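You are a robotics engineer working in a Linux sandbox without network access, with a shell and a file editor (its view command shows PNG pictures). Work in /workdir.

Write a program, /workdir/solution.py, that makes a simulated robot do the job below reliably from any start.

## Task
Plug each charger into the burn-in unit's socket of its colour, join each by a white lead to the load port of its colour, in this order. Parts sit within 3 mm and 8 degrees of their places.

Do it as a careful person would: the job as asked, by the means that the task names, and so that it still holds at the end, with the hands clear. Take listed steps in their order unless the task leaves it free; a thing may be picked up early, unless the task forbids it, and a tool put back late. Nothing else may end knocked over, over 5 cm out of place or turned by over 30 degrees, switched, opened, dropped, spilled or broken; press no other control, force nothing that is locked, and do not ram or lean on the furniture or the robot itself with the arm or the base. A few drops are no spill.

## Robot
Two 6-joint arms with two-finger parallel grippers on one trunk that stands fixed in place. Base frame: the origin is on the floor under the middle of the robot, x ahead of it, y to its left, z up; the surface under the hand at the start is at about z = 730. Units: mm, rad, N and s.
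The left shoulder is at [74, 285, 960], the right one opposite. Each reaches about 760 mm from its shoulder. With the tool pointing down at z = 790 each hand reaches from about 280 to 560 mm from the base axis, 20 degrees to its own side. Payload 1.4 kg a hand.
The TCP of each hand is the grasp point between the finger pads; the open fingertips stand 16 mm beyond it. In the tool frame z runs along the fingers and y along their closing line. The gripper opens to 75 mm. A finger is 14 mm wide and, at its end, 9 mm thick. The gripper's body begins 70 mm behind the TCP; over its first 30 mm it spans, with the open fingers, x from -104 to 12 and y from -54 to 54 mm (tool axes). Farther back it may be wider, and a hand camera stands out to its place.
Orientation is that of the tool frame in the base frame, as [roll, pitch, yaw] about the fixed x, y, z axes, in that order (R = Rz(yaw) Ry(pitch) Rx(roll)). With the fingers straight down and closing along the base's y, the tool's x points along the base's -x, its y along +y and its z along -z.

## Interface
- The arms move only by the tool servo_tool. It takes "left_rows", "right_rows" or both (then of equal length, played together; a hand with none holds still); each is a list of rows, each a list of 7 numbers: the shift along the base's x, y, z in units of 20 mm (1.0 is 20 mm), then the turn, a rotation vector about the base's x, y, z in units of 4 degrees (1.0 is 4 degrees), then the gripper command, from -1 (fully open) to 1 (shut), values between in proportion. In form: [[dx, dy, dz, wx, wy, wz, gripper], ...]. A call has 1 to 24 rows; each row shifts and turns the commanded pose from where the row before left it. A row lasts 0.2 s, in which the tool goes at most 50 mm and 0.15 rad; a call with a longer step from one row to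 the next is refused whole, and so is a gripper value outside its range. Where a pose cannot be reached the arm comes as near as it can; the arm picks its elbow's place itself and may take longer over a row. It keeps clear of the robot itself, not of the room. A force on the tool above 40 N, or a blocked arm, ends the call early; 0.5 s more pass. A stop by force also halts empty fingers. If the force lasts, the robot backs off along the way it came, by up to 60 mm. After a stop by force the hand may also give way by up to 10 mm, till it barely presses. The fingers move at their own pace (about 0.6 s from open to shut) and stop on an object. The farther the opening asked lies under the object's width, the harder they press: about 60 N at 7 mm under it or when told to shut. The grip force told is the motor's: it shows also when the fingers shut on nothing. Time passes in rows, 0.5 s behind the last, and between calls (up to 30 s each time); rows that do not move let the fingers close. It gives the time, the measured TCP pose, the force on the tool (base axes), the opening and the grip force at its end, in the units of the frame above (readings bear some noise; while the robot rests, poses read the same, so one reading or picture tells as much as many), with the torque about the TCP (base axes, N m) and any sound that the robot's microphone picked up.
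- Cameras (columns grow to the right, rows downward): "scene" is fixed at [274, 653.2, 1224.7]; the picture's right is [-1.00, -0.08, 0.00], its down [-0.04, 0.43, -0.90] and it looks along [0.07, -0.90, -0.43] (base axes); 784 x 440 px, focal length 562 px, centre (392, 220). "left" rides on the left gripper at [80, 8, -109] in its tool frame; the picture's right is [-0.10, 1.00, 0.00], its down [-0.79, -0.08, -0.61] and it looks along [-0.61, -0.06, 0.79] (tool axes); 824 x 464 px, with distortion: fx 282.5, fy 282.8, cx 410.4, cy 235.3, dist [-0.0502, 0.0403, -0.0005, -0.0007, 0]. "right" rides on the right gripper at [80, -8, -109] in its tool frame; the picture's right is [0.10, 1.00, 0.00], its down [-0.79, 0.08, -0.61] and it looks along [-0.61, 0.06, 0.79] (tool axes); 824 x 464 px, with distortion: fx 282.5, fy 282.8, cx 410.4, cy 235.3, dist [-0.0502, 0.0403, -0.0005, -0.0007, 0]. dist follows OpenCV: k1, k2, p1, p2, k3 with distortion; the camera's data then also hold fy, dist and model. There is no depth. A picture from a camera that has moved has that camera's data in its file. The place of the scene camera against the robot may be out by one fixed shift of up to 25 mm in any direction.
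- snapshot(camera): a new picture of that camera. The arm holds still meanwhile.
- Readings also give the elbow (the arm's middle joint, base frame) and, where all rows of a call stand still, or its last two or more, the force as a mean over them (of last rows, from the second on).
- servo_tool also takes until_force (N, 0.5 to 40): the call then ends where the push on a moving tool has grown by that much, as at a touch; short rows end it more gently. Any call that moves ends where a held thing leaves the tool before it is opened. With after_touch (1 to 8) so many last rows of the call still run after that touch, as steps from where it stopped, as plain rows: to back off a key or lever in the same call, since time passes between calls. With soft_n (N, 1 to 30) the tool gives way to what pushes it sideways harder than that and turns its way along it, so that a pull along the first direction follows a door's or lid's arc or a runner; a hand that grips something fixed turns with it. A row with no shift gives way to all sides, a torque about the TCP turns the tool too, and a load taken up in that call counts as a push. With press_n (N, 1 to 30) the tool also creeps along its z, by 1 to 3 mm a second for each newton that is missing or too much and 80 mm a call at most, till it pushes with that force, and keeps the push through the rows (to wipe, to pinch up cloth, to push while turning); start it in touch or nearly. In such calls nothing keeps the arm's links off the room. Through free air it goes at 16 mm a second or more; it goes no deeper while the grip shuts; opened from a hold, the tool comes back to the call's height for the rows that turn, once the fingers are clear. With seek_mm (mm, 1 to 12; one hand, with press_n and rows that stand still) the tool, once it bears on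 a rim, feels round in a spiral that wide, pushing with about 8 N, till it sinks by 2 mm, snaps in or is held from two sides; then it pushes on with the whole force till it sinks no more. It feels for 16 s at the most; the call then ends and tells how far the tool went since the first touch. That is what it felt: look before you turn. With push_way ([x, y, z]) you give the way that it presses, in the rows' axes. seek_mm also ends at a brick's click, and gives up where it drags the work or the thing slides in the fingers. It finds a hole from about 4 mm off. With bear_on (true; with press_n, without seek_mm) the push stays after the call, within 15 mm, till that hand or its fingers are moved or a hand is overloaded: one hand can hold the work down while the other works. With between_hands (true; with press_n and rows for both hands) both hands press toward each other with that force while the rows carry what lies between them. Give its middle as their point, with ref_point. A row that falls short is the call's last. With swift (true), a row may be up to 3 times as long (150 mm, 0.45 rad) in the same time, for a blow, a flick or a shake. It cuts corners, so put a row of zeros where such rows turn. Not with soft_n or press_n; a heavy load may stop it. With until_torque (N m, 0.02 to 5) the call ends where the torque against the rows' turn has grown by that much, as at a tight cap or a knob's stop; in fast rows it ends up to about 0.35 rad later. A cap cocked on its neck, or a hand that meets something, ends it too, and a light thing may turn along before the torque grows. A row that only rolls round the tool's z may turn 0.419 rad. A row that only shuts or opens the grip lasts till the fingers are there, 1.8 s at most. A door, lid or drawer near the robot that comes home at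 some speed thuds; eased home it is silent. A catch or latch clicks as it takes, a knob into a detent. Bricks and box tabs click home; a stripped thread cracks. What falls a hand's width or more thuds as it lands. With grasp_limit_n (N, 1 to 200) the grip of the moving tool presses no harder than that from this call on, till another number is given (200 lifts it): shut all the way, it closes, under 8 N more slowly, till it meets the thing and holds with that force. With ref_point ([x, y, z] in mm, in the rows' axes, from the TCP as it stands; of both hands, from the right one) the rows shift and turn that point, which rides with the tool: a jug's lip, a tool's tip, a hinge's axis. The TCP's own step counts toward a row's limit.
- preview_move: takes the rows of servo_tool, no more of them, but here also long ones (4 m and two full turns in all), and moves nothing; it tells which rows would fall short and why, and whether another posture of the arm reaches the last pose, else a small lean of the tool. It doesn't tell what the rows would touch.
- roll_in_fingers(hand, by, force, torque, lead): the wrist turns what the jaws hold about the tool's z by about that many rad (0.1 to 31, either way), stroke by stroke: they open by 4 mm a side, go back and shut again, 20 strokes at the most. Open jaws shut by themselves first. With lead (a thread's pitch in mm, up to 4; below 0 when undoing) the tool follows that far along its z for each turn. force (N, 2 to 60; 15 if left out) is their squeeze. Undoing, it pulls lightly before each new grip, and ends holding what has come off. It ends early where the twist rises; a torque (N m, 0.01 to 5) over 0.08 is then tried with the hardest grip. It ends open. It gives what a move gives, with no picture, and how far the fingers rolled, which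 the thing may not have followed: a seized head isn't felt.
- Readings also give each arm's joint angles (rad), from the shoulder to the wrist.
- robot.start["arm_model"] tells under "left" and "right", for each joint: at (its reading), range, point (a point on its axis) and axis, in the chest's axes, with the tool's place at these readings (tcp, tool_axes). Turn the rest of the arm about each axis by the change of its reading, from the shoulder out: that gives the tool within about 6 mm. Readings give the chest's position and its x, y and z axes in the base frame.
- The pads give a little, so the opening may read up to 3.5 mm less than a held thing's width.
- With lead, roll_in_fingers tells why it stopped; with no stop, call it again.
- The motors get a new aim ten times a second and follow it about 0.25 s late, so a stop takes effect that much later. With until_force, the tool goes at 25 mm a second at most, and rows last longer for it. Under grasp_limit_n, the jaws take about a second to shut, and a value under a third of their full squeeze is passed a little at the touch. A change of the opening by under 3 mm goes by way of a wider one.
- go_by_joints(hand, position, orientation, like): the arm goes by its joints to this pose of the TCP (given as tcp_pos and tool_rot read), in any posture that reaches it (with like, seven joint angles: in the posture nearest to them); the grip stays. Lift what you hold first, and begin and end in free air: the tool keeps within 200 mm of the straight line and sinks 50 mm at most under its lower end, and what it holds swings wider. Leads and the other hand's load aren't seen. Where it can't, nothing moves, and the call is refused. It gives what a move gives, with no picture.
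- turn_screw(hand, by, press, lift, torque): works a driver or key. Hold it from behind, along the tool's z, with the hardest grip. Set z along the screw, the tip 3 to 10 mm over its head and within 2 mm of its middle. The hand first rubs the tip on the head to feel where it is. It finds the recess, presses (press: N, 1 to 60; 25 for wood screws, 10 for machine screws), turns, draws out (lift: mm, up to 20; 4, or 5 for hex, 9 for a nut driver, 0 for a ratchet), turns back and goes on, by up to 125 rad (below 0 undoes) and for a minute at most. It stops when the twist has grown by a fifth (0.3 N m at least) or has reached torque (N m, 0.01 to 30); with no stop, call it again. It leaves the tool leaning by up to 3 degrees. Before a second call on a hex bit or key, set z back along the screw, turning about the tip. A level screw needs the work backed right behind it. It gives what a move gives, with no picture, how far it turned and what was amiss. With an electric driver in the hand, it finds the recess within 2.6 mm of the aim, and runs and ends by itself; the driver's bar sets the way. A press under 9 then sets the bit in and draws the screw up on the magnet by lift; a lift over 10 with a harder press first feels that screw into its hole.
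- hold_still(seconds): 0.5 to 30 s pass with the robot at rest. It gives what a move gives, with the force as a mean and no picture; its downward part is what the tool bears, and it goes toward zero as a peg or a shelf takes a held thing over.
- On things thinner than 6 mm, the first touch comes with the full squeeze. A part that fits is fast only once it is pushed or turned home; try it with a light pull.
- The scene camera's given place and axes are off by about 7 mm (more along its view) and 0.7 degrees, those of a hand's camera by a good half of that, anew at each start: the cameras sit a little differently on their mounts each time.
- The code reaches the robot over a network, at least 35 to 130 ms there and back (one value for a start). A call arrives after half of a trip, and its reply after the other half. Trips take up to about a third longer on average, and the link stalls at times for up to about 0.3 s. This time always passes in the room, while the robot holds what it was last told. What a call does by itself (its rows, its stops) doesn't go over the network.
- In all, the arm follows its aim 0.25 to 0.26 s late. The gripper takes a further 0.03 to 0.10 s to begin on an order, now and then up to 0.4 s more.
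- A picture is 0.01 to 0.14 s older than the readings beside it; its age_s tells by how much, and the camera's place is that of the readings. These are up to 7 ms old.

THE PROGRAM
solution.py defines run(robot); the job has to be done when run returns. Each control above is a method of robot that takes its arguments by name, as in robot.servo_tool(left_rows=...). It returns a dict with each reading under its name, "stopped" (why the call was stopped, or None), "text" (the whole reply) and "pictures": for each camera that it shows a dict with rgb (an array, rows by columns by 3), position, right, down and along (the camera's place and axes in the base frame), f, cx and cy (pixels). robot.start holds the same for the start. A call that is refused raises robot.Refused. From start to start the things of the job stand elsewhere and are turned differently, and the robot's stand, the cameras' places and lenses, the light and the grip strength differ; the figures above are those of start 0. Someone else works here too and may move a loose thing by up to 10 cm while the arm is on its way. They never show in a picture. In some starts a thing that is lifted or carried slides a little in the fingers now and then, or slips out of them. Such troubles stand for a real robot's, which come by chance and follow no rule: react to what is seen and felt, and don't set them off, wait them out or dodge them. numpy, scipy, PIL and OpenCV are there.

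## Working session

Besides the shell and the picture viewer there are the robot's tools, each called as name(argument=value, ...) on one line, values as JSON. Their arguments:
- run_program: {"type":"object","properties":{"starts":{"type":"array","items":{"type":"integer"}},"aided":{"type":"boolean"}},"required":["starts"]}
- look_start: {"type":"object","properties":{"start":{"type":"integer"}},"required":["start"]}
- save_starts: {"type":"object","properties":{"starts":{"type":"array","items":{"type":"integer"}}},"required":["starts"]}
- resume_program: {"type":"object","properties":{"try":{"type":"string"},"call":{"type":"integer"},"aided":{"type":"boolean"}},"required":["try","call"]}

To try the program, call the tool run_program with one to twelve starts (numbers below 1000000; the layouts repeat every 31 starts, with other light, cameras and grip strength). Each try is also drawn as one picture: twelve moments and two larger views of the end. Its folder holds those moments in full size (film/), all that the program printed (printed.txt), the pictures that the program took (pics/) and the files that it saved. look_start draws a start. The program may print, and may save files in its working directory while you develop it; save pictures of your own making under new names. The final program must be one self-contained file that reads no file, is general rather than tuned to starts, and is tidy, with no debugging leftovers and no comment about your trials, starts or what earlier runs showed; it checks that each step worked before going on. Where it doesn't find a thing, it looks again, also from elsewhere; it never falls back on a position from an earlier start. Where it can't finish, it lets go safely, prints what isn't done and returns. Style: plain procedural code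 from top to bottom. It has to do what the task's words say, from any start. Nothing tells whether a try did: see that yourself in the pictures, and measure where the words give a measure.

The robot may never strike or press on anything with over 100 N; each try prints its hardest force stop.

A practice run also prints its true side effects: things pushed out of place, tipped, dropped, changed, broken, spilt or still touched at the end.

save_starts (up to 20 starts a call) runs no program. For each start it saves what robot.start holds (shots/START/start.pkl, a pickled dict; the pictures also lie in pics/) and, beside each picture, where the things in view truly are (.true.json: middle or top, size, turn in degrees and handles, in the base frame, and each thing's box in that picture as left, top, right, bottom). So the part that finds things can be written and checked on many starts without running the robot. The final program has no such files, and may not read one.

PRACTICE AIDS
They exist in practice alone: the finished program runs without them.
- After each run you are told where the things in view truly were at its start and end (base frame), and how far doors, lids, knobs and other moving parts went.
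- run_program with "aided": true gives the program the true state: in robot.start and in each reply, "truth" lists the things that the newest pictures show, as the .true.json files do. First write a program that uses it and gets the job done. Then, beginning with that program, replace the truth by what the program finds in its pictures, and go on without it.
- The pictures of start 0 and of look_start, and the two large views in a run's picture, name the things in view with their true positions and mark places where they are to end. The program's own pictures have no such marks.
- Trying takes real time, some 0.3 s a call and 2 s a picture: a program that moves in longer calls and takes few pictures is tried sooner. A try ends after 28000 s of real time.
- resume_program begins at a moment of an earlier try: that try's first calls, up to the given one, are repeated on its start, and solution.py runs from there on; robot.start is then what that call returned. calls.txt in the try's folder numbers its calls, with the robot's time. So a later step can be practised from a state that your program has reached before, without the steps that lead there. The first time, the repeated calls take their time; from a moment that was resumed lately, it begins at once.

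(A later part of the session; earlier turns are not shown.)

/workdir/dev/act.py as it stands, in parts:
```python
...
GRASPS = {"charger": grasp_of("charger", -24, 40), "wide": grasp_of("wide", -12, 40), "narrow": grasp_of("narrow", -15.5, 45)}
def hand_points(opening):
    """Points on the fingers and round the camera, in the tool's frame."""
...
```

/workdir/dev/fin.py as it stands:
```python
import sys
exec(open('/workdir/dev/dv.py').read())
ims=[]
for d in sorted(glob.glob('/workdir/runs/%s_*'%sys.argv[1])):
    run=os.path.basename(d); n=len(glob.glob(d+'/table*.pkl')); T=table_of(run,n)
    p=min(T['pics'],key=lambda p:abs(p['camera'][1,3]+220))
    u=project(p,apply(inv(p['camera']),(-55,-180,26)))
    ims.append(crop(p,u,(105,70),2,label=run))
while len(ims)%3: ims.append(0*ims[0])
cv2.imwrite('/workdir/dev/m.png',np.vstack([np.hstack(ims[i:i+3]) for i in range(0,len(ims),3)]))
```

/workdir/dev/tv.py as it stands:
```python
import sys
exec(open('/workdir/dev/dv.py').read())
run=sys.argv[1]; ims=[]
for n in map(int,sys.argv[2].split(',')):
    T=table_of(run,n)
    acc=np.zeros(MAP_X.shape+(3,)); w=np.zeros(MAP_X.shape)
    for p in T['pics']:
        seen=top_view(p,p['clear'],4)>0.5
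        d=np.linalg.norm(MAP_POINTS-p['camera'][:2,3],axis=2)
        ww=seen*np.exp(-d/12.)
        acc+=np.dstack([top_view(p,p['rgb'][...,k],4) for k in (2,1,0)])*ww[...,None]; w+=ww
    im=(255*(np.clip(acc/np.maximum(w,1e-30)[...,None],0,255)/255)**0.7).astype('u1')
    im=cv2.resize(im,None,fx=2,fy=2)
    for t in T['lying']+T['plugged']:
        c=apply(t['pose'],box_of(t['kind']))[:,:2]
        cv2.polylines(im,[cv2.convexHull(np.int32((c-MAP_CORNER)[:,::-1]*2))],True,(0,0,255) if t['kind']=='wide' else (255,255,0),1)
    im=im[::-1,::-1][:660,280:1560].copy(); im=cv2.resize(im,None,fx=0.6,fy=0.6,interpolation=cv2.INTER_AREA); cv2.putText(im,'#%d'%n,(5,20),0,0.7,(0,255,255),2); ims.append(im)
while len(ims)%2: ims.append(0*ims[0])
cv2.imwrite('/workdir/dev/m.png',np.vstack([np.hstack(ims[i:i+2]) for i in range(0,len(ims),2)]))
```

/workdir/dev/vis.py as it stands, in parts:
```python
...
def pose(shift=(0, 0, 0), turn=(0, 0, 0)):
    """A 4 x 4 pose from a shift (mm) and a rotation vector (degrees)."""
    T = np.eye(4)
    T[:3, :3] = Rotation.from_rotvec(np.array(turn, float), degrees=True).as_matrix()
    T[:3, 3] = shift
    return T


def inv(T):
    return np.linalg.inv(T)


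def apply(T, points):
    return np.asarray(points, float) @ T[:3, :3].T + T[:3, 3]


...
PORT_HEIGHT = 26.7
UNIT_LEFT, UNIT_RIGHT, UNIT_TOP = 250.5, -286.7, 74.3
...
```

View /workdir/dev/m.png

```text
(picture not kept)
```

```bash
cd /workdir; for s in 19 35 38 40 41 42 43 46 47 49; do python dev/ev.py 021_start$s | sed -E 's/( S\.[0-9]+){3,}/ S*/' | grep -vE "^[0-9]+ P .* at [01] :\.{3,4} G[0-9.]+ H[^H]*s S\.[0-9]+( S\.[0-9]+)?$|S (right|left) charger.*G3|^STATE" | cut -c1-200; done
```

```text
== 021_start19
127 P charger pink [ -57 -144 -8. ] to -208 right ov 0 at 0 :... G37.1 H.98(-0.5,-1.1,-0.2) -5 STOP@141 10 S*
304 P narrow [-170 -169 -76] to -152 right ov 0 at 0 :... G11.5 H.93(-2.8,-1.,-0.9) S.11
468 P wide [-112 228 -34. ] to 208 left ov 12 at 0 :
468   S left wide [-112 228 -34. ] [-93. 205. 0.] [-18 0. 160. ] 0 :... G15.7 S.00
523 P narrow [-71 200. 11] to 159 left ov 16 at 0 :
523   S right narrow [-71 200. 11] [-148. 134. 0.] [-59 0. 140. ] 0 :... G0.8 S.15
544 P narrow [-119 159 -7] to 159 left ov 0 at 1 :..x G11.7 H.84(-0.2,-0.1,8.5) -6 4 7 8 9 9s S*
END 585 1258.9
== 021_start35
212 P wide [-190 -238. 34. ] to -208 ov at 0 :
212   S right wide [-190 -238. 34. ] [-120. -208. 0.] [-18 0. 160. ] 0 :.... G15.5 S.00
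235 P wide [-118 -208. -5] to -208 right ov 0 at 1 :....... G15.6 H.91(1.6,-1.4,-1.1) -8 4 6 9s S.88 S.19
299 P wide [-197 -83 24] to -104 ov at 0 :
299   S right wide [-197 -83 24] [-120. -105. 0.] [-13. 0. 180.] 0 :... G16.3 S.00
429 P wide [-199 91 18] to 105 ov at 0 :
429   S right wide [-199 91 18] [-120. 105. 0.] [-13. 0. 180.] 0 :... G15.6 S.00
477 P narrow [-170 37 -71] to 55 ov at 0 :
477   S right narrow [-170 37 -71] [-120. 56. 0.] [-18 0. 160. ] 0 :... G11.6 S.16
527 P wide [-191 196. 31] to 207 ov at 0 :
527   S right wide [-191 196. 31] [-120. 208. 0.] [-18 0. 160. ] 0 :... G15.8 S.00
549 P wide [-117. 207 -11] to 207 right ov 0 at 1 :....... S*
576 P wide [-117 207 -12] to 207 right ov 5 at 2 :
576   S right wide [-117 207 -12] [-119. 178. 0.] [-18 0. 160. ] 0 :.... G15.4 S*
606 P wide [-119 177 -6] to 207 right ov 0 at 3 :... G15.6 H.84(-1.7,-1.8,-0.4) -9 4 9s S.91 S.16
632 P narrow [-136 143 -52] to 159 right ov 4 at 0 :
632   S right narrow [-136 143 -52] [-93. 157. 0.] [-18 0. 160. ] 0 :... G11.2 S.07
654 P narrow [-87 154 -18] to 159 right ov 0 at 1 :... G11.6 H.92(0.1,-1.2,-1.) -8 2 7s S*
END 687 1468.7
== 021_start38
63 P charger blue [ -65 -190 -7] to 104 right ov 0 at 0 :x S.02
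282 P wide [-146 -108 -8] to -105 ov at 0 :
282   S right wide [-146 -108 -8] [-122. -78. 0.] [-18 0. 160. ] 0 :... G15.7 S.00
357 P wide [-171 -6 -24. ] to 0 ov at 0 :
357   S right wide [-171 -6 -24. ] [-120. -1. 0.] [-18 0. 160. ] 0 :... G15.4 S.00
406 P narrow [-183 -63 -81] to -48 ov at 0 :
406   S right narrow [-183 -63 -81] [-120. -48. 0.] [-18 0. 160. ] 0 :... G11.8 S.07
456 P wide [-164 102 4] to 105 ov at 0 :
456   S right wide [-164 102 4] [-119. 105. 0.] [-18 0. 160. ] 0 :... G15.8 S.00
531 P wide [-179 221 29] to 208 ov at 0 :
531   S right wide [-179 221 29] [-117. 208. 0.] [-18 0. 160. ] 0 :... G15.4 S.00
583 P narrow [-125 154 -44] to 159 right ov 4 at 0 :
583   S right narrow [-125 154 -44] [-121. 146. 0.] [-18 0. 160. ] 0 :... G11.5 S.13
605 P narrow [-116 139 -27] to 159 right ov 0 at 1 :... G11.4 H.96(-1.3,-2.1,0.4) -9 1 4 7s S*
END 640 1300.6
== 021_start40
10 P charger yellow [-62 17. 6] to 208 left ov 0 at 0 :.x S.23
23 P charger orange [-75 154. -0] to 0 right ov 0 at 0 :..... G37.1 H.98(-0.4,-1.1,-0.6) -6 4 10 13 15s S.87 S.04
410 P narrow [-160 38 -69] to 55 ov at 0 :
410   S right narrow [-160 38 -69] [-115. 55. 0.] [-18 0. 160. ] 0 :..... G11.6 S.06
496 P narrow [-224 131 -101] to 159 left ov 1 at 0 :... G11.4 H.92(1.6,-1.6,0.1) -6 3 3 4 9s S*
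END 535 1059.8
== 021_start41
210 P narrow [-214 -252 -106] to -256 right ov 0 at 0 :uuu G11.5 H.64(-0.4,-0.6,0.2) -7 -1 0 3s S.82 S.00
408 P narrow [-86 219 -23] to 159 right ov 8 at 0 :
408   S right narrow [-86 219 -23] [-120. 160. 0.] [-18 0. 160. ] 0 :... G11.7 S.23
458 P wide [-66 257 36] to 208 right ov 0 at 0 :... G15.7 H.96(0.8,-1.3,-0.3) -6 2 4 9s S*
END 493 952.2
== 021_start42
250 P narrow [-195 -264 -91] to -256 right ov 0 at 0 :..... G11.8 H.92(-2.3,-0.8,-2.7) S.32
494 P narrow [-172 156 -76] to 159 left ov 9 at 0 :
494   S left narrow [-172 156 -76] [-120. 160. 0.] [-18 0. 160. ] 0 :... G11.5 S.25
519 P narrow [-114 154 -25] to 159 left ov 0 at 1 :... G11.8 H.95(1.7,-1.5,-0.4) -6 1 4 7s S*
END 556 1173.8
== 021_start43
42 P charger pink [ -39 -132 -9] to -208 right ov 0 at 0 :... G36.9 H.79(-1.2,-1.1,0.4) -7 STOP@56 1 S.08
184 P charger yellow [-37 -44 -9] to 208 ov at 0 :
207 P charger orange [-69 46 0] to 0 right ov 0 at 0 :..... G37.3 H.72(0.4,-0.6,-0.3) -8 3 8 10 10 11 14s S.89 S.16
389 P wide [-149 1 -15] to 0 right ov 0 at 0 :... G15.4 H.90(0.4,-1.6,0.4) -9 4 8 10 11 11 11 11 S.91 9 9 9 9 9 S.95 S.09
504 P narrow [-180. 38 -80] to 55 ov at 0 :
504   S left narrow [-180. 38 -80] [-120. 56. 0.] [-18 0. 160. ] 0 :... G11.7 S.07
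585 P narrow [-146 151 -61] to 159 left ov 10 at 0 :
585   S left narrow [-146 151 -61] [-102. 159. 0.] [-18 0. 160. ] 0 :... G11.7 S.22
610 P narrow [-98 152 -23. ] to 159 left ov 0 at 1 :... G11.6 H.94(-0.3,-1.1,0.1) -5 1 2 6s S*
END 647 1273.9
== 021_start46
97 P charger blue [ -48 -190 15] to 104 right ov 0 at 0 :... G37.2 H.85(-1.,-0.9,-0.2) -7 5 10 11 14 16 16 16 16 S.87 16 16 16 16 16 S.83 S.19
366 P narrow [-138 -63 -56] to -48 right ov 0 at 0 :... G11.4 H.94(-1.1,-1.2,-2.1) -7 2 6 5 5 5 5 5 H.95(-1.2,-1.3,-2.2) -8 2 3 1 2 4 5 5 5 5 5 H.92(-1.2,-1.,-2.3) -9 2 5 5 5 5 5 5 H.95(-1.2,-1.3,-2.1
516 P wide [-134 121 9] to 103 right ov 0 at 0 :... G15.7 H.82(-1.7,1.8,-8.4) -10 1 2 9 9 9 9 9 S.76 7 8 8 8 8 S.94 S.09
633 P wide [-48 236 21] to 208 left ov 10 at 0 :
633   S left wide [-48 236 21] [-156. 228. 0.] [-38 0. 160. ] 0 :... G3.7 S.00
659 P wide [-150 233 20] to 208 left ov 0 at 1 :.... G17.2 H.43(0.4,-0.3,0.) -5 2 10 11s S*
END 698 1355.8
== 021_start47
157 P charger yellow [-65 3 11] to 208 ov at 0 :
440 P narrow [-180 45 -83] to 55 ov at 0 :
440   S left narrow [-180 45 -83] [-120. 56. 0.] [-18 0. 160. ] 0 :... G11.6 S.10
465 P narrow [-112 50 -23. ] to 55 right ov 0 at 1 :... G11.8 H.93(-2.1,-2.,0.2) -6 1 1 3 5 5 5 5 H.87(-2.1,-2.,0.2) -9 1 1 2 5 5 5 5 5 5 H.90(-2.1,-2.1,0.1) -10 1 3 5 5 5 5 H.88(-2.2,-2.2,0.1) -11 1 
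581 P narrow [-115 33 -23] to 55 right ov 0 at 2 :... G11.7 H.94(-0.3,-1.6,0.8) -8 1 3 5 7s S.58 S.00
641 P narrow [-135. 143 -51. ] to 159 left ov 4 at 0 :
641   S right narrow [-135. 143 -51. ] [-147. 137. 0.] [-18 0. 160. ] 0 :... G11.8 S.16
664 P narrow [-142 132 -28] to 159 left ov 0 at 1 :... G11.5 H.87(-0.4,-0.7,-0.1) -5 2 7s S*
END 699 1432.1
== 021_start49
10 P charger yellow [-43 -3 10] to 208 ov at 0 :
64 P charger yellow [-103 -56 -0] to 208 ov at 1 :
94 P charger yellow [-65 -5 -0] to 208 left ov 0 at 2 :.x S.96 S.19
112 P charger yellow [-81 -73 -19] to 208 left ov 0 at 3 :... G37.3 H.91(-1.,-0.5,-0.4) -6 4 9 11 16s S.91
263 P wide [-219 -189 -11] to -207 ov at 0 :
263   S right wide [-219 -189 -11] [-120. -208. 0.] [-18 0. 160. ] 0 :... G15.7 S.00
312 P narrow [-220 -256. -108. ] to -256 ov at 0 :
312   S right narrow [-220 -256. -108. ] [-120. -256. 0.] [-18 0. 160. ] 0 :.uu G11.5 S.37
472 P narrow [-169 104 6] to 55 right ov 4 at 0 :
472   S right narrow [-169 104 6] [-120. 56. 0.] [-56 0. 160. ] 0 :... G2.0 S.09
554 P wide [-148 196. 62] to 208 ov at 0 :
554   S right wide [-148 196. 62] [-165. 202. 0.] [-18 0. 160. ] 0 :... G15.5 S.00
608 P narrow [-97 164 -15] to 159 left ov 0 at 0 :... G11.6 H.95(-0.,-1.,0.) -6 2 4 7s S*
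END 645 1308.1
```

```bash
cd /workdir; sed -i "s/abs(p\['camera'\]\[1,3\]+220)/abs(p['camera'][1,3]+110)/; s/(-55,-180,26)/(-60,-205,26)/; s/(105,70),2/(70,56),3/" dev/fin.py; python dev/fin.py 021
cat > dev/t57.py <<'EOF'
import sys,re
exec(open('/workdir/dev/dv.py').read())
rows=[]
for d in sorted(glob.glob('/workdir/runs/02[01]_*')):
    kind=None; cur=None
    for l in open(d+'/out.txt'):
        if l.startswith('PLUG IN'): kind=l.split()[2]; cur=None
        elif 'in hand' in l:
            v=np.array(re.search(r'-> \[(.*?)\]',l).group(1).split(),float)
            held=inv(GRASPS[kind])@pose(v[:3],v[3:]); seat=pose((-0.8 if kind!='wide' else -45,0,PORT_HEIGHT))
            hand=apply(seat@inv(held),hand_points(12))
            face=np.where(hand[:,2]<PORT_HEIGHT+12,seat[0,3],np.where(hand[:,2]<UNIT_TOP+3,0,np.inf))
            cur=dict(run=d[-11:],n=l.split()[0],kind=kind,v=v,clear=(face-hand[:,0]).min(),d=[],snap=False); rows.append(cur)
        elif '  tip U' in l and cur is not None:
            x=float(re.search(r'\[(.*?)\]',l).group(1).split()[0]); cur['d'].append(x); cur['snap']|=('snap' in l and x>-1)
        elif 'seated?' in l: cur=None
for kind in ('narrow','wide','charger'):
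    R=[r for r in rows if r['kind']==kind and len(r['d'])>1]
    print(kind,len(R))
    edges=[1,2,2.5,3,3.5,4,5,6,7,8,10,12,30]
    for a,b in zip(edges,edges[1:]):
        S=[r for r in R if a<=r['clear']<b]
        if S: print('  clear %.1f-%.1f n=%d snap=%d'%(a,b,len(S),sum(r['snap'] for r in S)),' no-snap depths',[round(r['d'][-1],1) for r in S if not r['snap']])
EOF
python dev/t57.py
```

```text
narrow 133
  clear 1.0-2.0 n=3 snap=0  no-snap depths [5.6, 5.4, 4.7]
  clear 2.0-2.5 n=6 snap=2  no-snap depths [1.1, 5.2, 1.6, 4.9]
  clear 2.5-3.0 n=8 snap=4  no-snap depths [5.5, 4.3, 5.2, 5.2]
  clear 3.0-3.5 n=12 snap=6  no-snap depths [5.9, 5.7, 5.3, 5.1, 4.8, 4.7]
  clear 3.5-4.0 n=9 snap=9  no-snap depths []
  clear 4.0-5.0 n=40 snap=37  no-snap depths [6.9, 6.8, 7.6]
  clear 5.0-6.0 n=38 snap=37  no-snap depths [1.7]
  clear 6.0-7.0 n=10 snap=9  no-snap depths [2.4]
  clear 7.0-8.0 n=6 snap=6  no-snap depths []
  clear 10.0-12.0 n=1 snap=1  no-snap depths []
wide 120
  clear 1.0-2.0 n=1 snap=0  no-snap depths [9.4]
  clear 2.5-3.0 n=2 snap=1  no-snap depths [-9.7]
  clear 3.0-3.5 n=3 snap=3  no-snap depths []
  clear 3.5-4.0 n=5 snap=5  no-snap depths []
  clear 4.0-5.0 n=23 snap=21  no-snap depths [-10.0, -7.1]
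  clear 5.0-6.0 n=47 snap=47  no-snap depths []
  clear 6.0-7.0 n=29 snap=28  no-snap depths [11.2]
  clear 7.0-8.0 n=8 snap=8  no-snap depths []
  clear 8.0-10.0 n=2 snap=2  no-snap depths []
charger 122
  clear 5.0-6.0 n=8 snap=8  no-snap depths []
  clear 6.0-7.0 n=40 snap=39  no-snap depths [15.9]
  clear 7.0-8.0 n=44 snap=42  no-snap depths [10.2, 0.8]
  clear 8.0-10.0 n=29 snap=28  no-snap depths [10.7]
  clear 10.0-12.0 n=1 snap=1  no-snap depths []
```

View /workdir/dev/m.png

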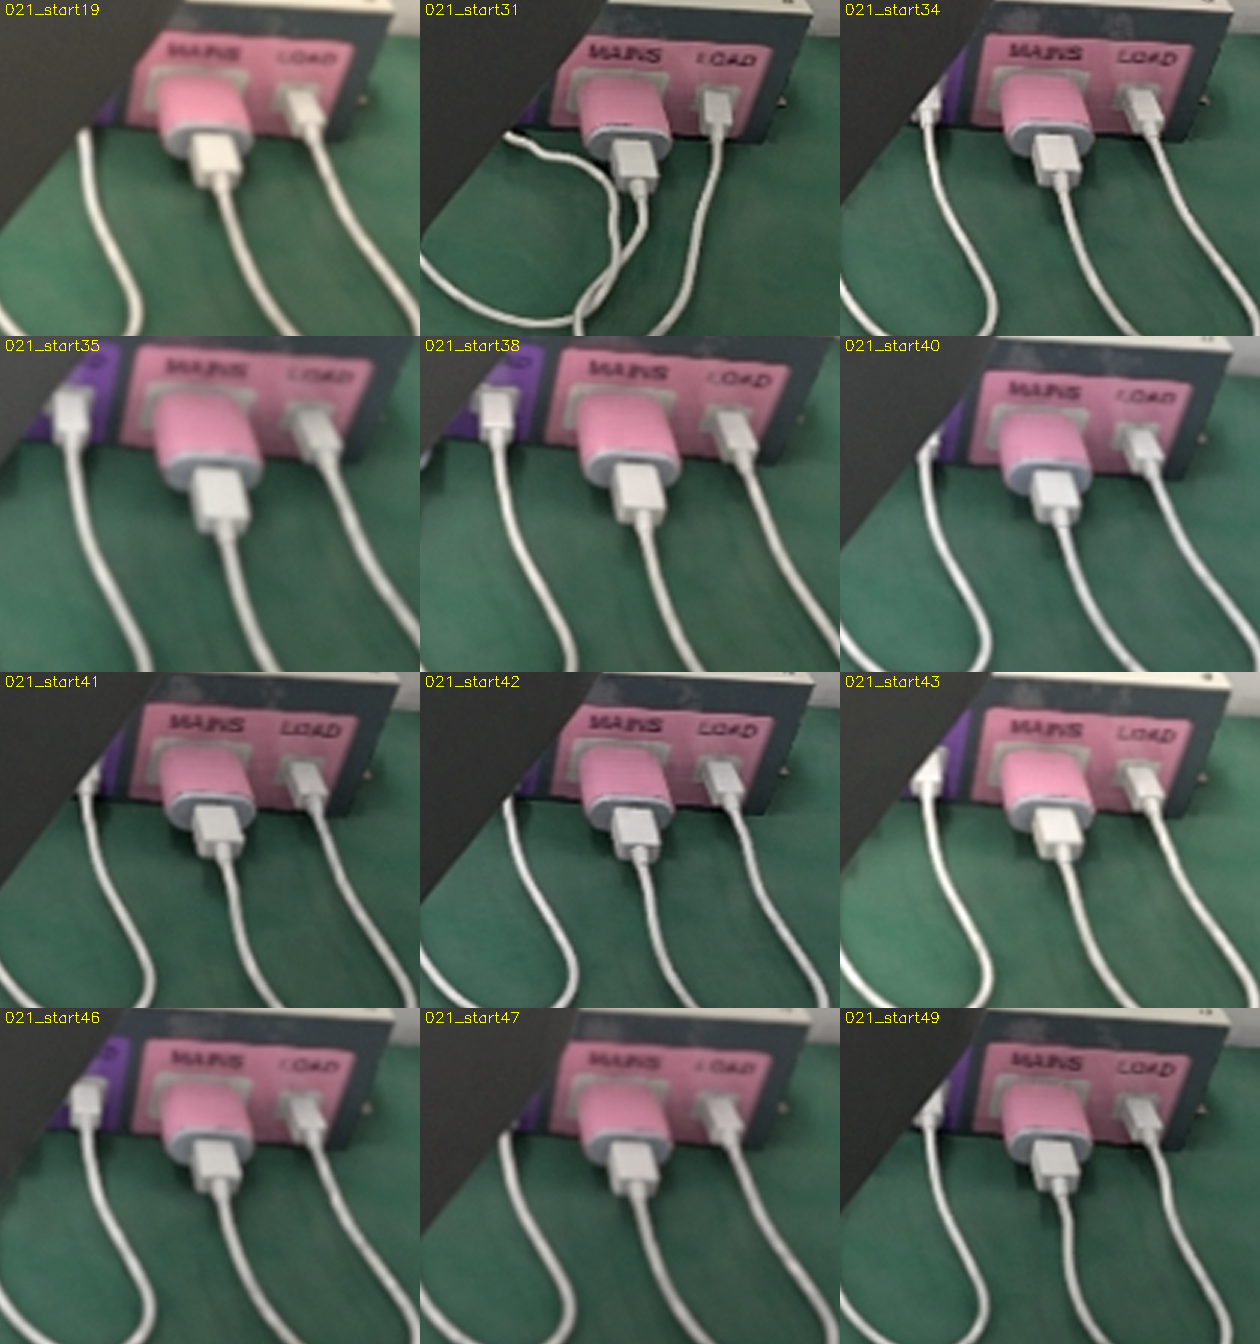

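```bash
cd /workdir; cat dev/pv.py; awk '/^(35[0-9]|36[0-9]|37[0-9]|38[0-9]|39[0-9]|40[0-9]|41[0-9]|42[0-9]) /' runs/021_start31/out.txt | grep -v seated | cut -c1-210; echo; awk '/^(55[0-9]|56[0-9]|57[0-5]) /' runs/021_start35/out.txt | cut -c1-210; echo;  awk '/^(55[4-9]|56[0-9]|57[0-9]|58[0-3]) /' runs/021_start34/out.txt | cut -c1-210
```

```text
import sys; sys.path.insert(0,'/workdir/dev')
exec(open('/workdir/dev/dv.py').read())
# usage: pv.py mode cols run:call,call ...   mode: full | hand
mode,cols=sys.argv[1],int(sys.argv[2]); ims=[]
for a in sys.argv[3:]:
    run,calls=a.split(':'); P=pics_of(run)
    for c in calls.split(','):
        c=int(c); c=min(P,key=lambda k:abs(k-c)); im=cv2.imread(P[c])
        im=(255*(im/255.)**0.75).astype('u1')
        if mode=='hand': im=cv2.resize(im[110:330,290:530],None,fx=2,fy=2,interpolation=cv2.INTER_CUBIC)
        if mode=='zoom': im=cv2.resize(im[160:290,340:480],None,fx=3.4,fy=3.4,interpolation=cv2.INTER_CUBIC)
        im=im[::-1,::-1].copy(); cv2.putText(im,'%s:%d'%(run[4:],c),(4,14),0,0.5,(0,255,255),1); ims.append(im)
while len(ims)%cols: ims.append(ims[0]*0)
cv2.imwrite('/workdir/dev/m.png',np.vstack([np.hstack(ims[k:k+cols]) for k in range(0,len(ims),cols)]))
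352  pick U0.96 2.7 q0.90 [-147.5 -177.2    6.8   79.8] roll 18 off [ -1.3  17.4  59.2 -17.9   0.9  -1.5] F [-2.1  0.2 -0.1] 
354  pick U0.99 0.9 q0.91 [-148.3 -177.1    7.3   79.1] roll 23 off [ -0.9   5.   16.  -19.7   0.8  -0.2] F [-1.3  0.7  0.7] 
355    STOP right stopped in row 21 (right hand): the force on the tool changed by as much as was asked; the commanded pose now lies on the row's line, as far along as the tool got [-0.7 -2.   5.3]
356  pick U0.92 0.3 q0.37 [-144.8 -177.6    8.2   77.3] roll 3 off [ 1.2  1.3 -0.8 -0.5 -0.8  2.8] F [-0.7 -2.   5.3] 
360  in hand q0.75 U0.99 1.0 [-1.3 -0.3  0.7] -> [-1.6 -0.   3.2 -0.  -9.6  0. ] 11.6  [44.9  9.4]
364    STOP right stopped in row 10 (right hand): the force on the tool changed by as much as was asked; the commanded pose now lies on the row's line, as far along as the tool got [-0.1  0.2  0.7]
371 t=729 SURVEY ['U0.99 2.6', 'U0.99 1.3']
374  pick U0.94 1.9 q0.32 [-120.5 -155.2    2.4   16.7] roll 0 off [-0.2 -5.  68.5  0.4 -0.1  2.6] F [ 0.1 -0.3  0.9] 
385 t=761 SURVEY ['U0.99 1.7', 'U0.99 2.3', 'U0.99 1.6', 'U0.99 0.6', 'U1.00 0.9']
390  pick U0.94 1.4 q0.18 [-121.4 -153.1    2.8   19.6] roll 0 off [  0.2 -10.5  67.7   0.   -0.    0.3] F [-0.8  0.1  1.2] 
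392  pick U0.91 0.5 q0.19 [-119.7 -157.2    5.1   16.1] roll 0 off [ 0.5 -3.9 15.4 -0.1 -0.1  4.3] F [ 0.4 -1.5  1.2] 
393    STOP right stopped in row 14 (right hand): the force on the tool changed by as much as was asked; the commanded pose now lies on the row's line, as far along as the tool got [-1.8  0.5  0.9]
394  pick U0.92 1.0 q0.34 [-120.8 -155.8    1.6   21.2] roll 30 off [  0.5   0.    5.2 -30.4   3.8  -1. ] F [-1.8  0.5  0.9] 
400    STOP right stopped in row 16 (right hand): the force on the tool changed by as much as was asked; the commanded pose now lies on the row's line, as far along as the tool got [-0.8  0.1  4.6]
413 t=831 SURVEY ['U0.99 1.8', 'U0.98 1.7', 'U1.00 1.2', 'U0.99 1.4', 'U1.00 1.4']
416  pick U0.93 1.4 q0.35 [-119.4 -147.3    4.1   41.3] roll 0 off [-0.1 -4.3 66.4  0.3  0.3 -2.6] F [-0.2 -0.5  1.8] 
418  pick U0.89 1.0 q0.39 [-114.3 -153.4    6.5   39.3] roll 10 off [ -0.3   6.3  12.3 -10.1   1.3  -0.1] F [-0.8  0.1  1.2] 
419    STOP right stopped in row 15 (right hand): the force on the tool changed by as much as was asked; the commanded pose now lies on the row's line, as far along as the tool got [-2.   0.2  0.6]
420  pick U0.86 1.6 q0.24 [-115.5 -152.     7.6   40. ] roll 0 off [ 1.4 -0.1 -1.4 -0.3 -0.5 -0.6] F [-2.   0.2  0.6] 
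424  in hand q0.81 U0.99 1.5 [-1.4 -1.2  0.6] -> [-1.   0.   3.   0.   3.5 -0. ] 11.5  [44.9 22.2]
426   tip U0.84 2.4 [-6.5  1.4 -0.7 -0.2 -0.1 -1.1] F [-2.1 -0.3  1.4]  snap
428   tip U0.86 2.3 [ 1.8  0.1 -0.2  0.2 -0.3 -1.1] F [-6.3 -1.2  1.4]  

552  pick U0.87 6.5 q0.71 [-117.3  208.2    3.1  -10.6] roll 0 off [-6.4  3.5 66.4 -0.2  0.6  0.6] F [0.2 0.4 1.5] wi[391, -2, 735] y-12.0 t90
554  pick U0.84 4.4 q0.54 [-117.2  209.2    3.1   -9.8] roll 0 off [-4.1  1.  15.  -0.   0.2 -0.7] F [-0.7 -1.4  0.2] wi[391, -2, 735] y-12.0 t90
556  pick U0.85 2.4 q0.53 [-117.1  209.9    2.    -9.8] roll 0 off [-1.9  0.4 16.  -0.  -0.3 -0.1] F [0.3 0.1 0.2] wi[391, -2, 735] y-12.0 t90
557    STOP right stopped in row 16 (right hand): the force on the tool changed by as much as was asked; the commanded pose now lies on the row's line, as far along as the tool got [-2.5 -1.5  3.5]
558  pick U0.76 7.7 q0.92 [-117.5  208.1    5.   -11.2] roll 0 off [ 8.9 -0.9  1.6  0.2 -0.4  0.4] F [-2.5 -1.5  3.5] wi[391, -2, 735] y-12.0 t90
560  pick U0.88 7.3 q0.60 [-117.3  209.8    1.5  -15. ] roll 0 off [-5.9  0.1 13.2 -0.  -0.5  5.7] F [ 1.2  2.4 -0.8] wi[391, -2, 735] y-12.0 t90
562  pick U0.88 2.7 q0.60 [-117.5  209.4    1.1  -10.8] roll 0 off [-2.4  6.2 19.  -0.2  3.6 -2.9] F [-1.6 -1.5  0.3] wi[391, -2, 735] y-12.0 t90
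564  pick U0.86 8.4 q0.95 [-117.9  207.7    4.8  -12.5] roll 0 off [ 6.9 -3.7  7.9 -0.7  0.3  0. ] F [ 1.3  2.1 -1.7] wi[391, -2, 735] y-13.0 t90

557  pick U0.83 2.1 q0.94 [-121.9  160.1    3.4    0.2] roll 0 off [-4.8 -2.9 66.6  0.5  1.2  0.7] F [-0.1  0.1  0.3] na[434, 49, 735] y0.0 t90
559  pick U0.80 2.7 q0.88 [-122.   161.2    3.8   -0.3] roll 0 off [ 3.8  0.1 16.4 -0.3 -0.3  0.8] F [-0.8  0.6  1.3] na[434, 49, 735] y0.0 t90
561  pick U0.73 3.8 q0.82 [-122.1  160.8    3.6    0.5] roll 0 off [-3.2  4.  12.6  0.3 -0.1  0.1] F [-0.9 -0.4 -1. ] na[434, 49, 735] y0.0 t90
563  pick U0.84 3.6 q0.88 [-122.2  160.5    4.     0.3] roll 0 off [ 6.3 -2.8 18.9 -0.6 -1.   0.1] F [-1.4  1.3  1.1] na[434, 49, 735] y0.0 t90
565  pick U0.82 0.8 q0.82 [-122.2  161.2    3.6    0.5] roll 0 off [ 0.5  0.5 14.2 -0.  -0.2 -0.4] F [ 0.2 -0.9 -0.4] na[434, 49, 735] y0.0 t90
566    STOP left stopped in row 9 (left hand): the force on the tool changed by as much as was asked; the commanded pose now lies on the row's line, as far along as the tool got [-3.2  2.8  2.8]
567  pick U0.78 3.8 q0.69 [-122.3  160.5    3.7    0.7] roll 0 off [-7.6  4.1  1.5  1.5  1.2 -0.3] F [-3.2  2.8  2.8] na[434, 49, 735] y0.0 t90
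569  pick U0.77 2.2 q0.82 [-122.2  160.2    3.6    0.3] roll 0 off [ 0.2 -0.1 10.2  0.   0.3 -0.2] F [ 0.5 -0.1 -1.5] na[434, 49, 735] y0.0 t90
570    STOP left stopped in row 24 (left hand): the force on the tool changed by as much as was asked; the commanded pose now lies on the row's line, as far along as the tool got [-3.9  1.   5.6]
571  pick U0.84 1.6 q0.64 [-122.2  160.4    3.8   -0.1] roll 0 off [ 2.5 -1.3  1.3 -0.3 -0.2  0.2] F [-3.9  1.   5.6] na[434, 49, 735] y0.0 t90
```

```bash
cd /workdir; python dev/tv.py 021_start31 9,10,11,12,13,14,16,18,19,20
```

```text
(no output)
```

View /workdir/dev/m.png

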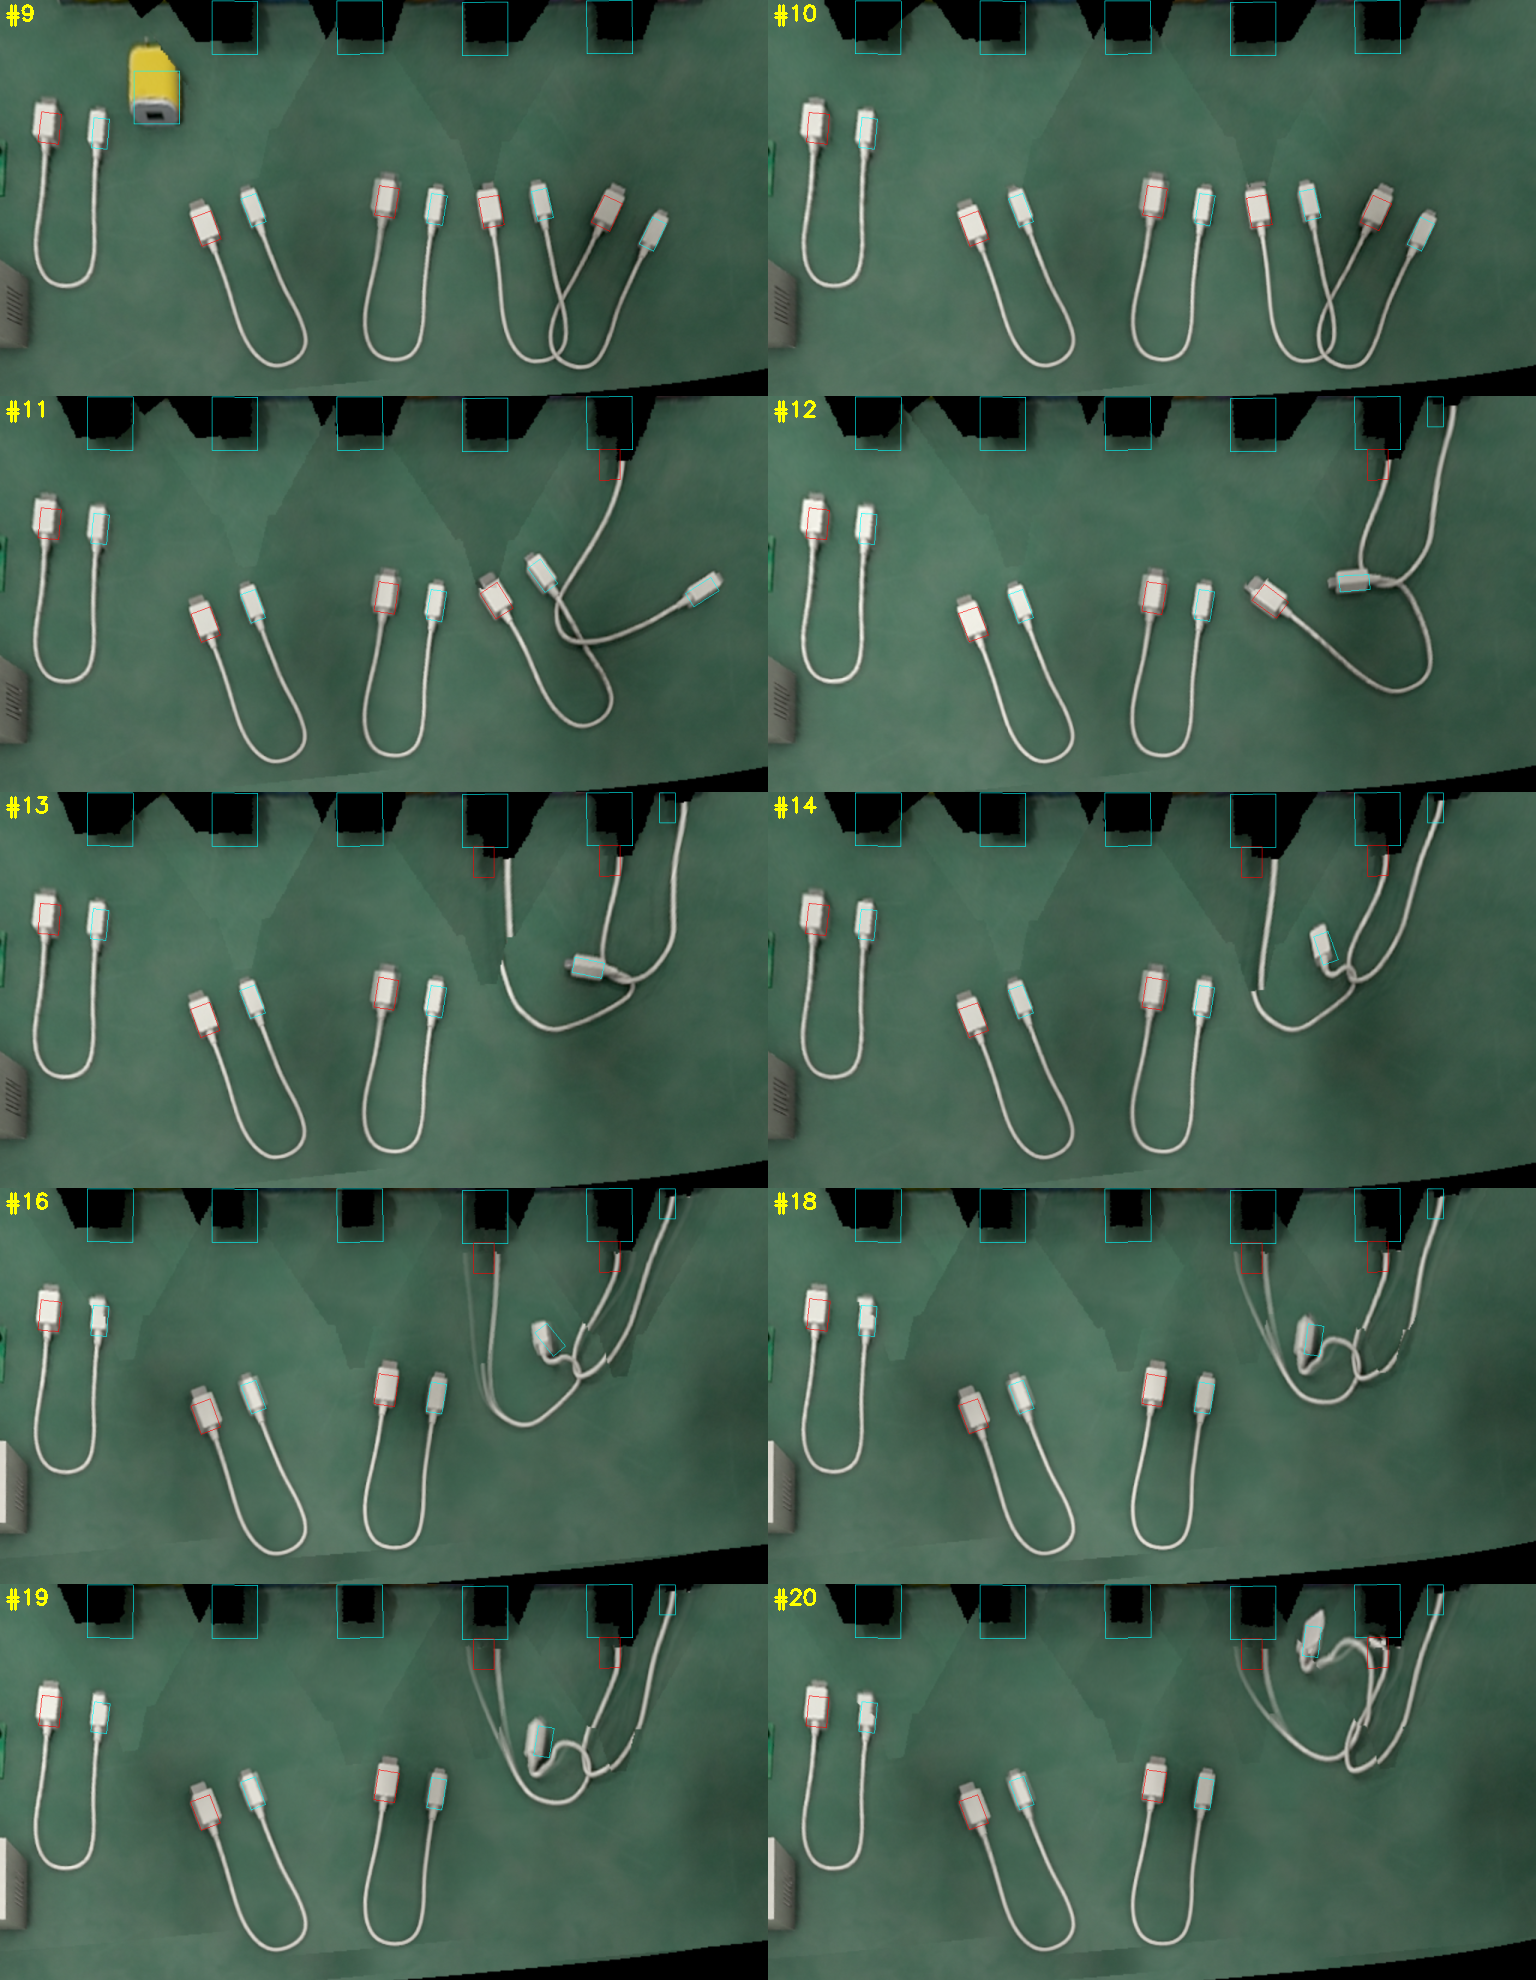

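```bash
cd /workdir; cat dev/bench.py; cat dev/t50.py
```

```text
import sys,re; sys.path.insert(0,'/workdir/dev')
var=sys.argv[1]
src=open('/workdir/dev/dv.py').read()
if var=='old':
    for f in('vis','find','ctl','act'): src=src.replace('/workdir/dev/%s.py'%f,'/workdir/dev/old/%s20.py'%f)
exec(src)
if ',' in var: K_[:]=eval(var)
import time
np.set_printoptions(precision=1)
class Fake:
    def snapshot(s,camera): return {'pictures':{camera:s.pic}}
def replay(run,hands,hi=760):
    st,log=pickle.load(open('/workdir/runs/%s/log.pkl'%run,'rb')); P=pics_of(run)
    L=open('/workdir/runs/%s/out.txt'%run).read().split('\n')
    b=[np.array(re.search(r'\[(.*)\]',l).group(1).split(),float) for l in L if l.startswith('bearings')]
    rb=Fake(); rb.start=st; plugged={}; arms={h:new_arm(rb,h,plugged) for h in('left','right')}
    ev={}; n=0; cur=None; tips={}
    for l in L:
        m=re.match(r'(\d+) ',l); n=int(m.group(1)) if m else n
        if l.startswith('PLUG IN'): cur=(l.split()[2],int(re.search(r'to (-?\d+)',l).group(1))); held=None
        if 'SURVEY' in l: cur=None
        if 'PUSH AG' in l: held=None
        if ' in hand' in l: v=np.array(re.search(r'-> \[(.*?)\]',l).group(1).split(),float); held=inv(GRASPS[cur[0]])@pose(v[:3],v[3:])
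        if '  tip U' in l and held is not None: tips[n]=(cur,held)
        if 'seated?' in l and cur and float(re.search(r' q([\d.]+)',l).group(1))>0.4: ev[n+4]=cur
    ch=[t['centre'] for e in log[215:400] for t in e[2].get('truth',[]) if t['name']=='orange charger' and t['centre'][2]>750]
    O=np.median(ch,0); O=np.array([520 if O[0]<530 else 570,O[1],730])
    for n,(name,k,r) in enumerate(log[:hi],1):
        if n in ev: kind,y=ev[n]; plugged[kind,y]={'kind':kind,'pose':pose((-0.8-44.1*(kind=='wide'),y,PORT_HEIGHT))}
        if name=='servo_tool':
            h='left' if 'left_rows' in k else 'right'; take_readings(arms[h],r); arms[h]['grip']=k[h+'_rows'][-1][6]
        if name=='snapshot' and k['camera'][0] in hands:
            arm=arms[k['camera']]; rb.pic=dict(r['pictures'][k['camera']],rgb=cv2.imread(P[n])[:,:,::-1].copy())
            if 'mount' not in arm:
                v=b[arm['name']=='right']; arm['mount']=pose(v[:3],v[3:]); pic=photo(arm); unit,q=search_unit(pic)
                note_fix(arm,inv(unit)@inv(arm['mount']),True) if var=='old' else learn_errors(arm,inv(unit)@inv(arm['mount'])); continue
            yield n,arm,r,tips.get(n),O
CEN={'charger':-14.0,'wide':-13.5,'narrow':-14.5}
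if __name__=='__main__':
  for a in sys.argv[2:]:
    s,hands=a.split(':'); run='020_start'+s; G={}; R={}; t0=time.time(); k=0; Q=[]
    for n,arm,r,tip,O in replay(run,hands):
        pic=look(arm); q=float(pic['note'][1:5]); cam=pic['camera']; Q.append(q); h=arm['name'][0]
        R[n]=(cam,q,None,arm['mount'],arm['opening'],len(arm['fixes']),arm['miss'])
        if tip:
            (kind,y),held=tip; est=apply(in_unit(arm)@held,(CEN[kind],0,0))
            ts=[np.array(t['centre'])-O for t in r.get('truth',[]) if kind in t['name']]
            if ts:
                t=min(ts,key=lambda t:np.linalg.norm(t-est))
                if np.linalg.norm(t-est)<25: G.setdefault((h,'tip',kind[0]+('Y' if y>150 and kind!='charger' else '')),[]).append(est-t)
        elif cam[2,3]>190:
            k+=1
            if k%3==0:
              for t in r.get('truth',[]):
                if 'usb' in t['name'] and t['centre'][2]<737 and t['tilt']==90:
                    kind=t['name'].split()[0]; T=lying(kind,*(np.array(t['centre'])-O)[:2],t['yaw']+90)@pose((-CEN[kind],0,0))
                    if not in_view(pic,project(pic,apply(inv(cam)@T,np.linspace((-40,0,0),(15,0,0),8)))).all(): continue
                    th=best_lying(pic,[{'kind':kind,'pose':T@pose((-12.5,0,0))}])
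                    if th['share']>0.7: G.setdefault((h,'survey',''),[]).append((th['pose']-T)[:3,3])
        elif not holds(arm) and cam[0,3]<-215 and len(arm['fixes'])>4: G.setdefault((h,'pickmiss',''),[]).append(arm['miss'][:3])
    pickle.dump(R,open('/workdir/dev/cam_%s.pkl'%run,'wb'))
    print(var,a,'%ds'%(time.time()-t0),'q',np.percentile(Q,[0,10,50])*100)
    for g in sorted(G): print('   ',*g,len(G[g]),np.mean(G[g],0),np.std(G[g],0),flush=True)
import sys
exec(open('/workdir/dev/t33.py').read().split("if __name__")[0])
run=sys.argv[1]; C=pickle.load(open('/workdir/dev/cam_%s.pkl'%run,'rb')); ims=[]
for n in map(int,sys.argv[2].split(',')):
    pic,h,r=get(run,n); cam,q,d,M,op,nf,miss=C[n]; hide_hand(pic,inv(M),op)
    print(n,q,nf,'miss',miss,'cam',six(cam))
    T=inv(cam); marks=[]; good=[];bad=[]
    parts=[{'kind':k,'pose':pose((-0.8-44.1*(k=='wide'),y+LOAD_OFFSET*(k=='narrow'),PORT_HEIGHT))} for y in BAYS for k in SIZES]
    face=without(pic,T,parts)
    for l,X,N in unit_outline(pic,T):
        p=project(pic,apply(T,X)); s,dr=find_edges(face,l,p,N,1.5); v=in_view(face,p); ok=(np.abs(s)<0.7)&(dr>5)
        good.append(p[v&ok]); bad.append(p[v&~ok])
    c=np.median(np.vstack(good),0)
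    ims.append(crop(pic,(int(sys.argv[3]),c[1]-12),(280,80),3,[np.vstack(bad),np.vstack(good)],label=str(n)))
cv2.imwrite('/workdir/dev/m.png',np.vstack(ims))
```

```bash
cd /workdir; python dev/pv.py full 2 021_start35:554,558,560,564 021_start34:563,567
```

```text
(no output)
```

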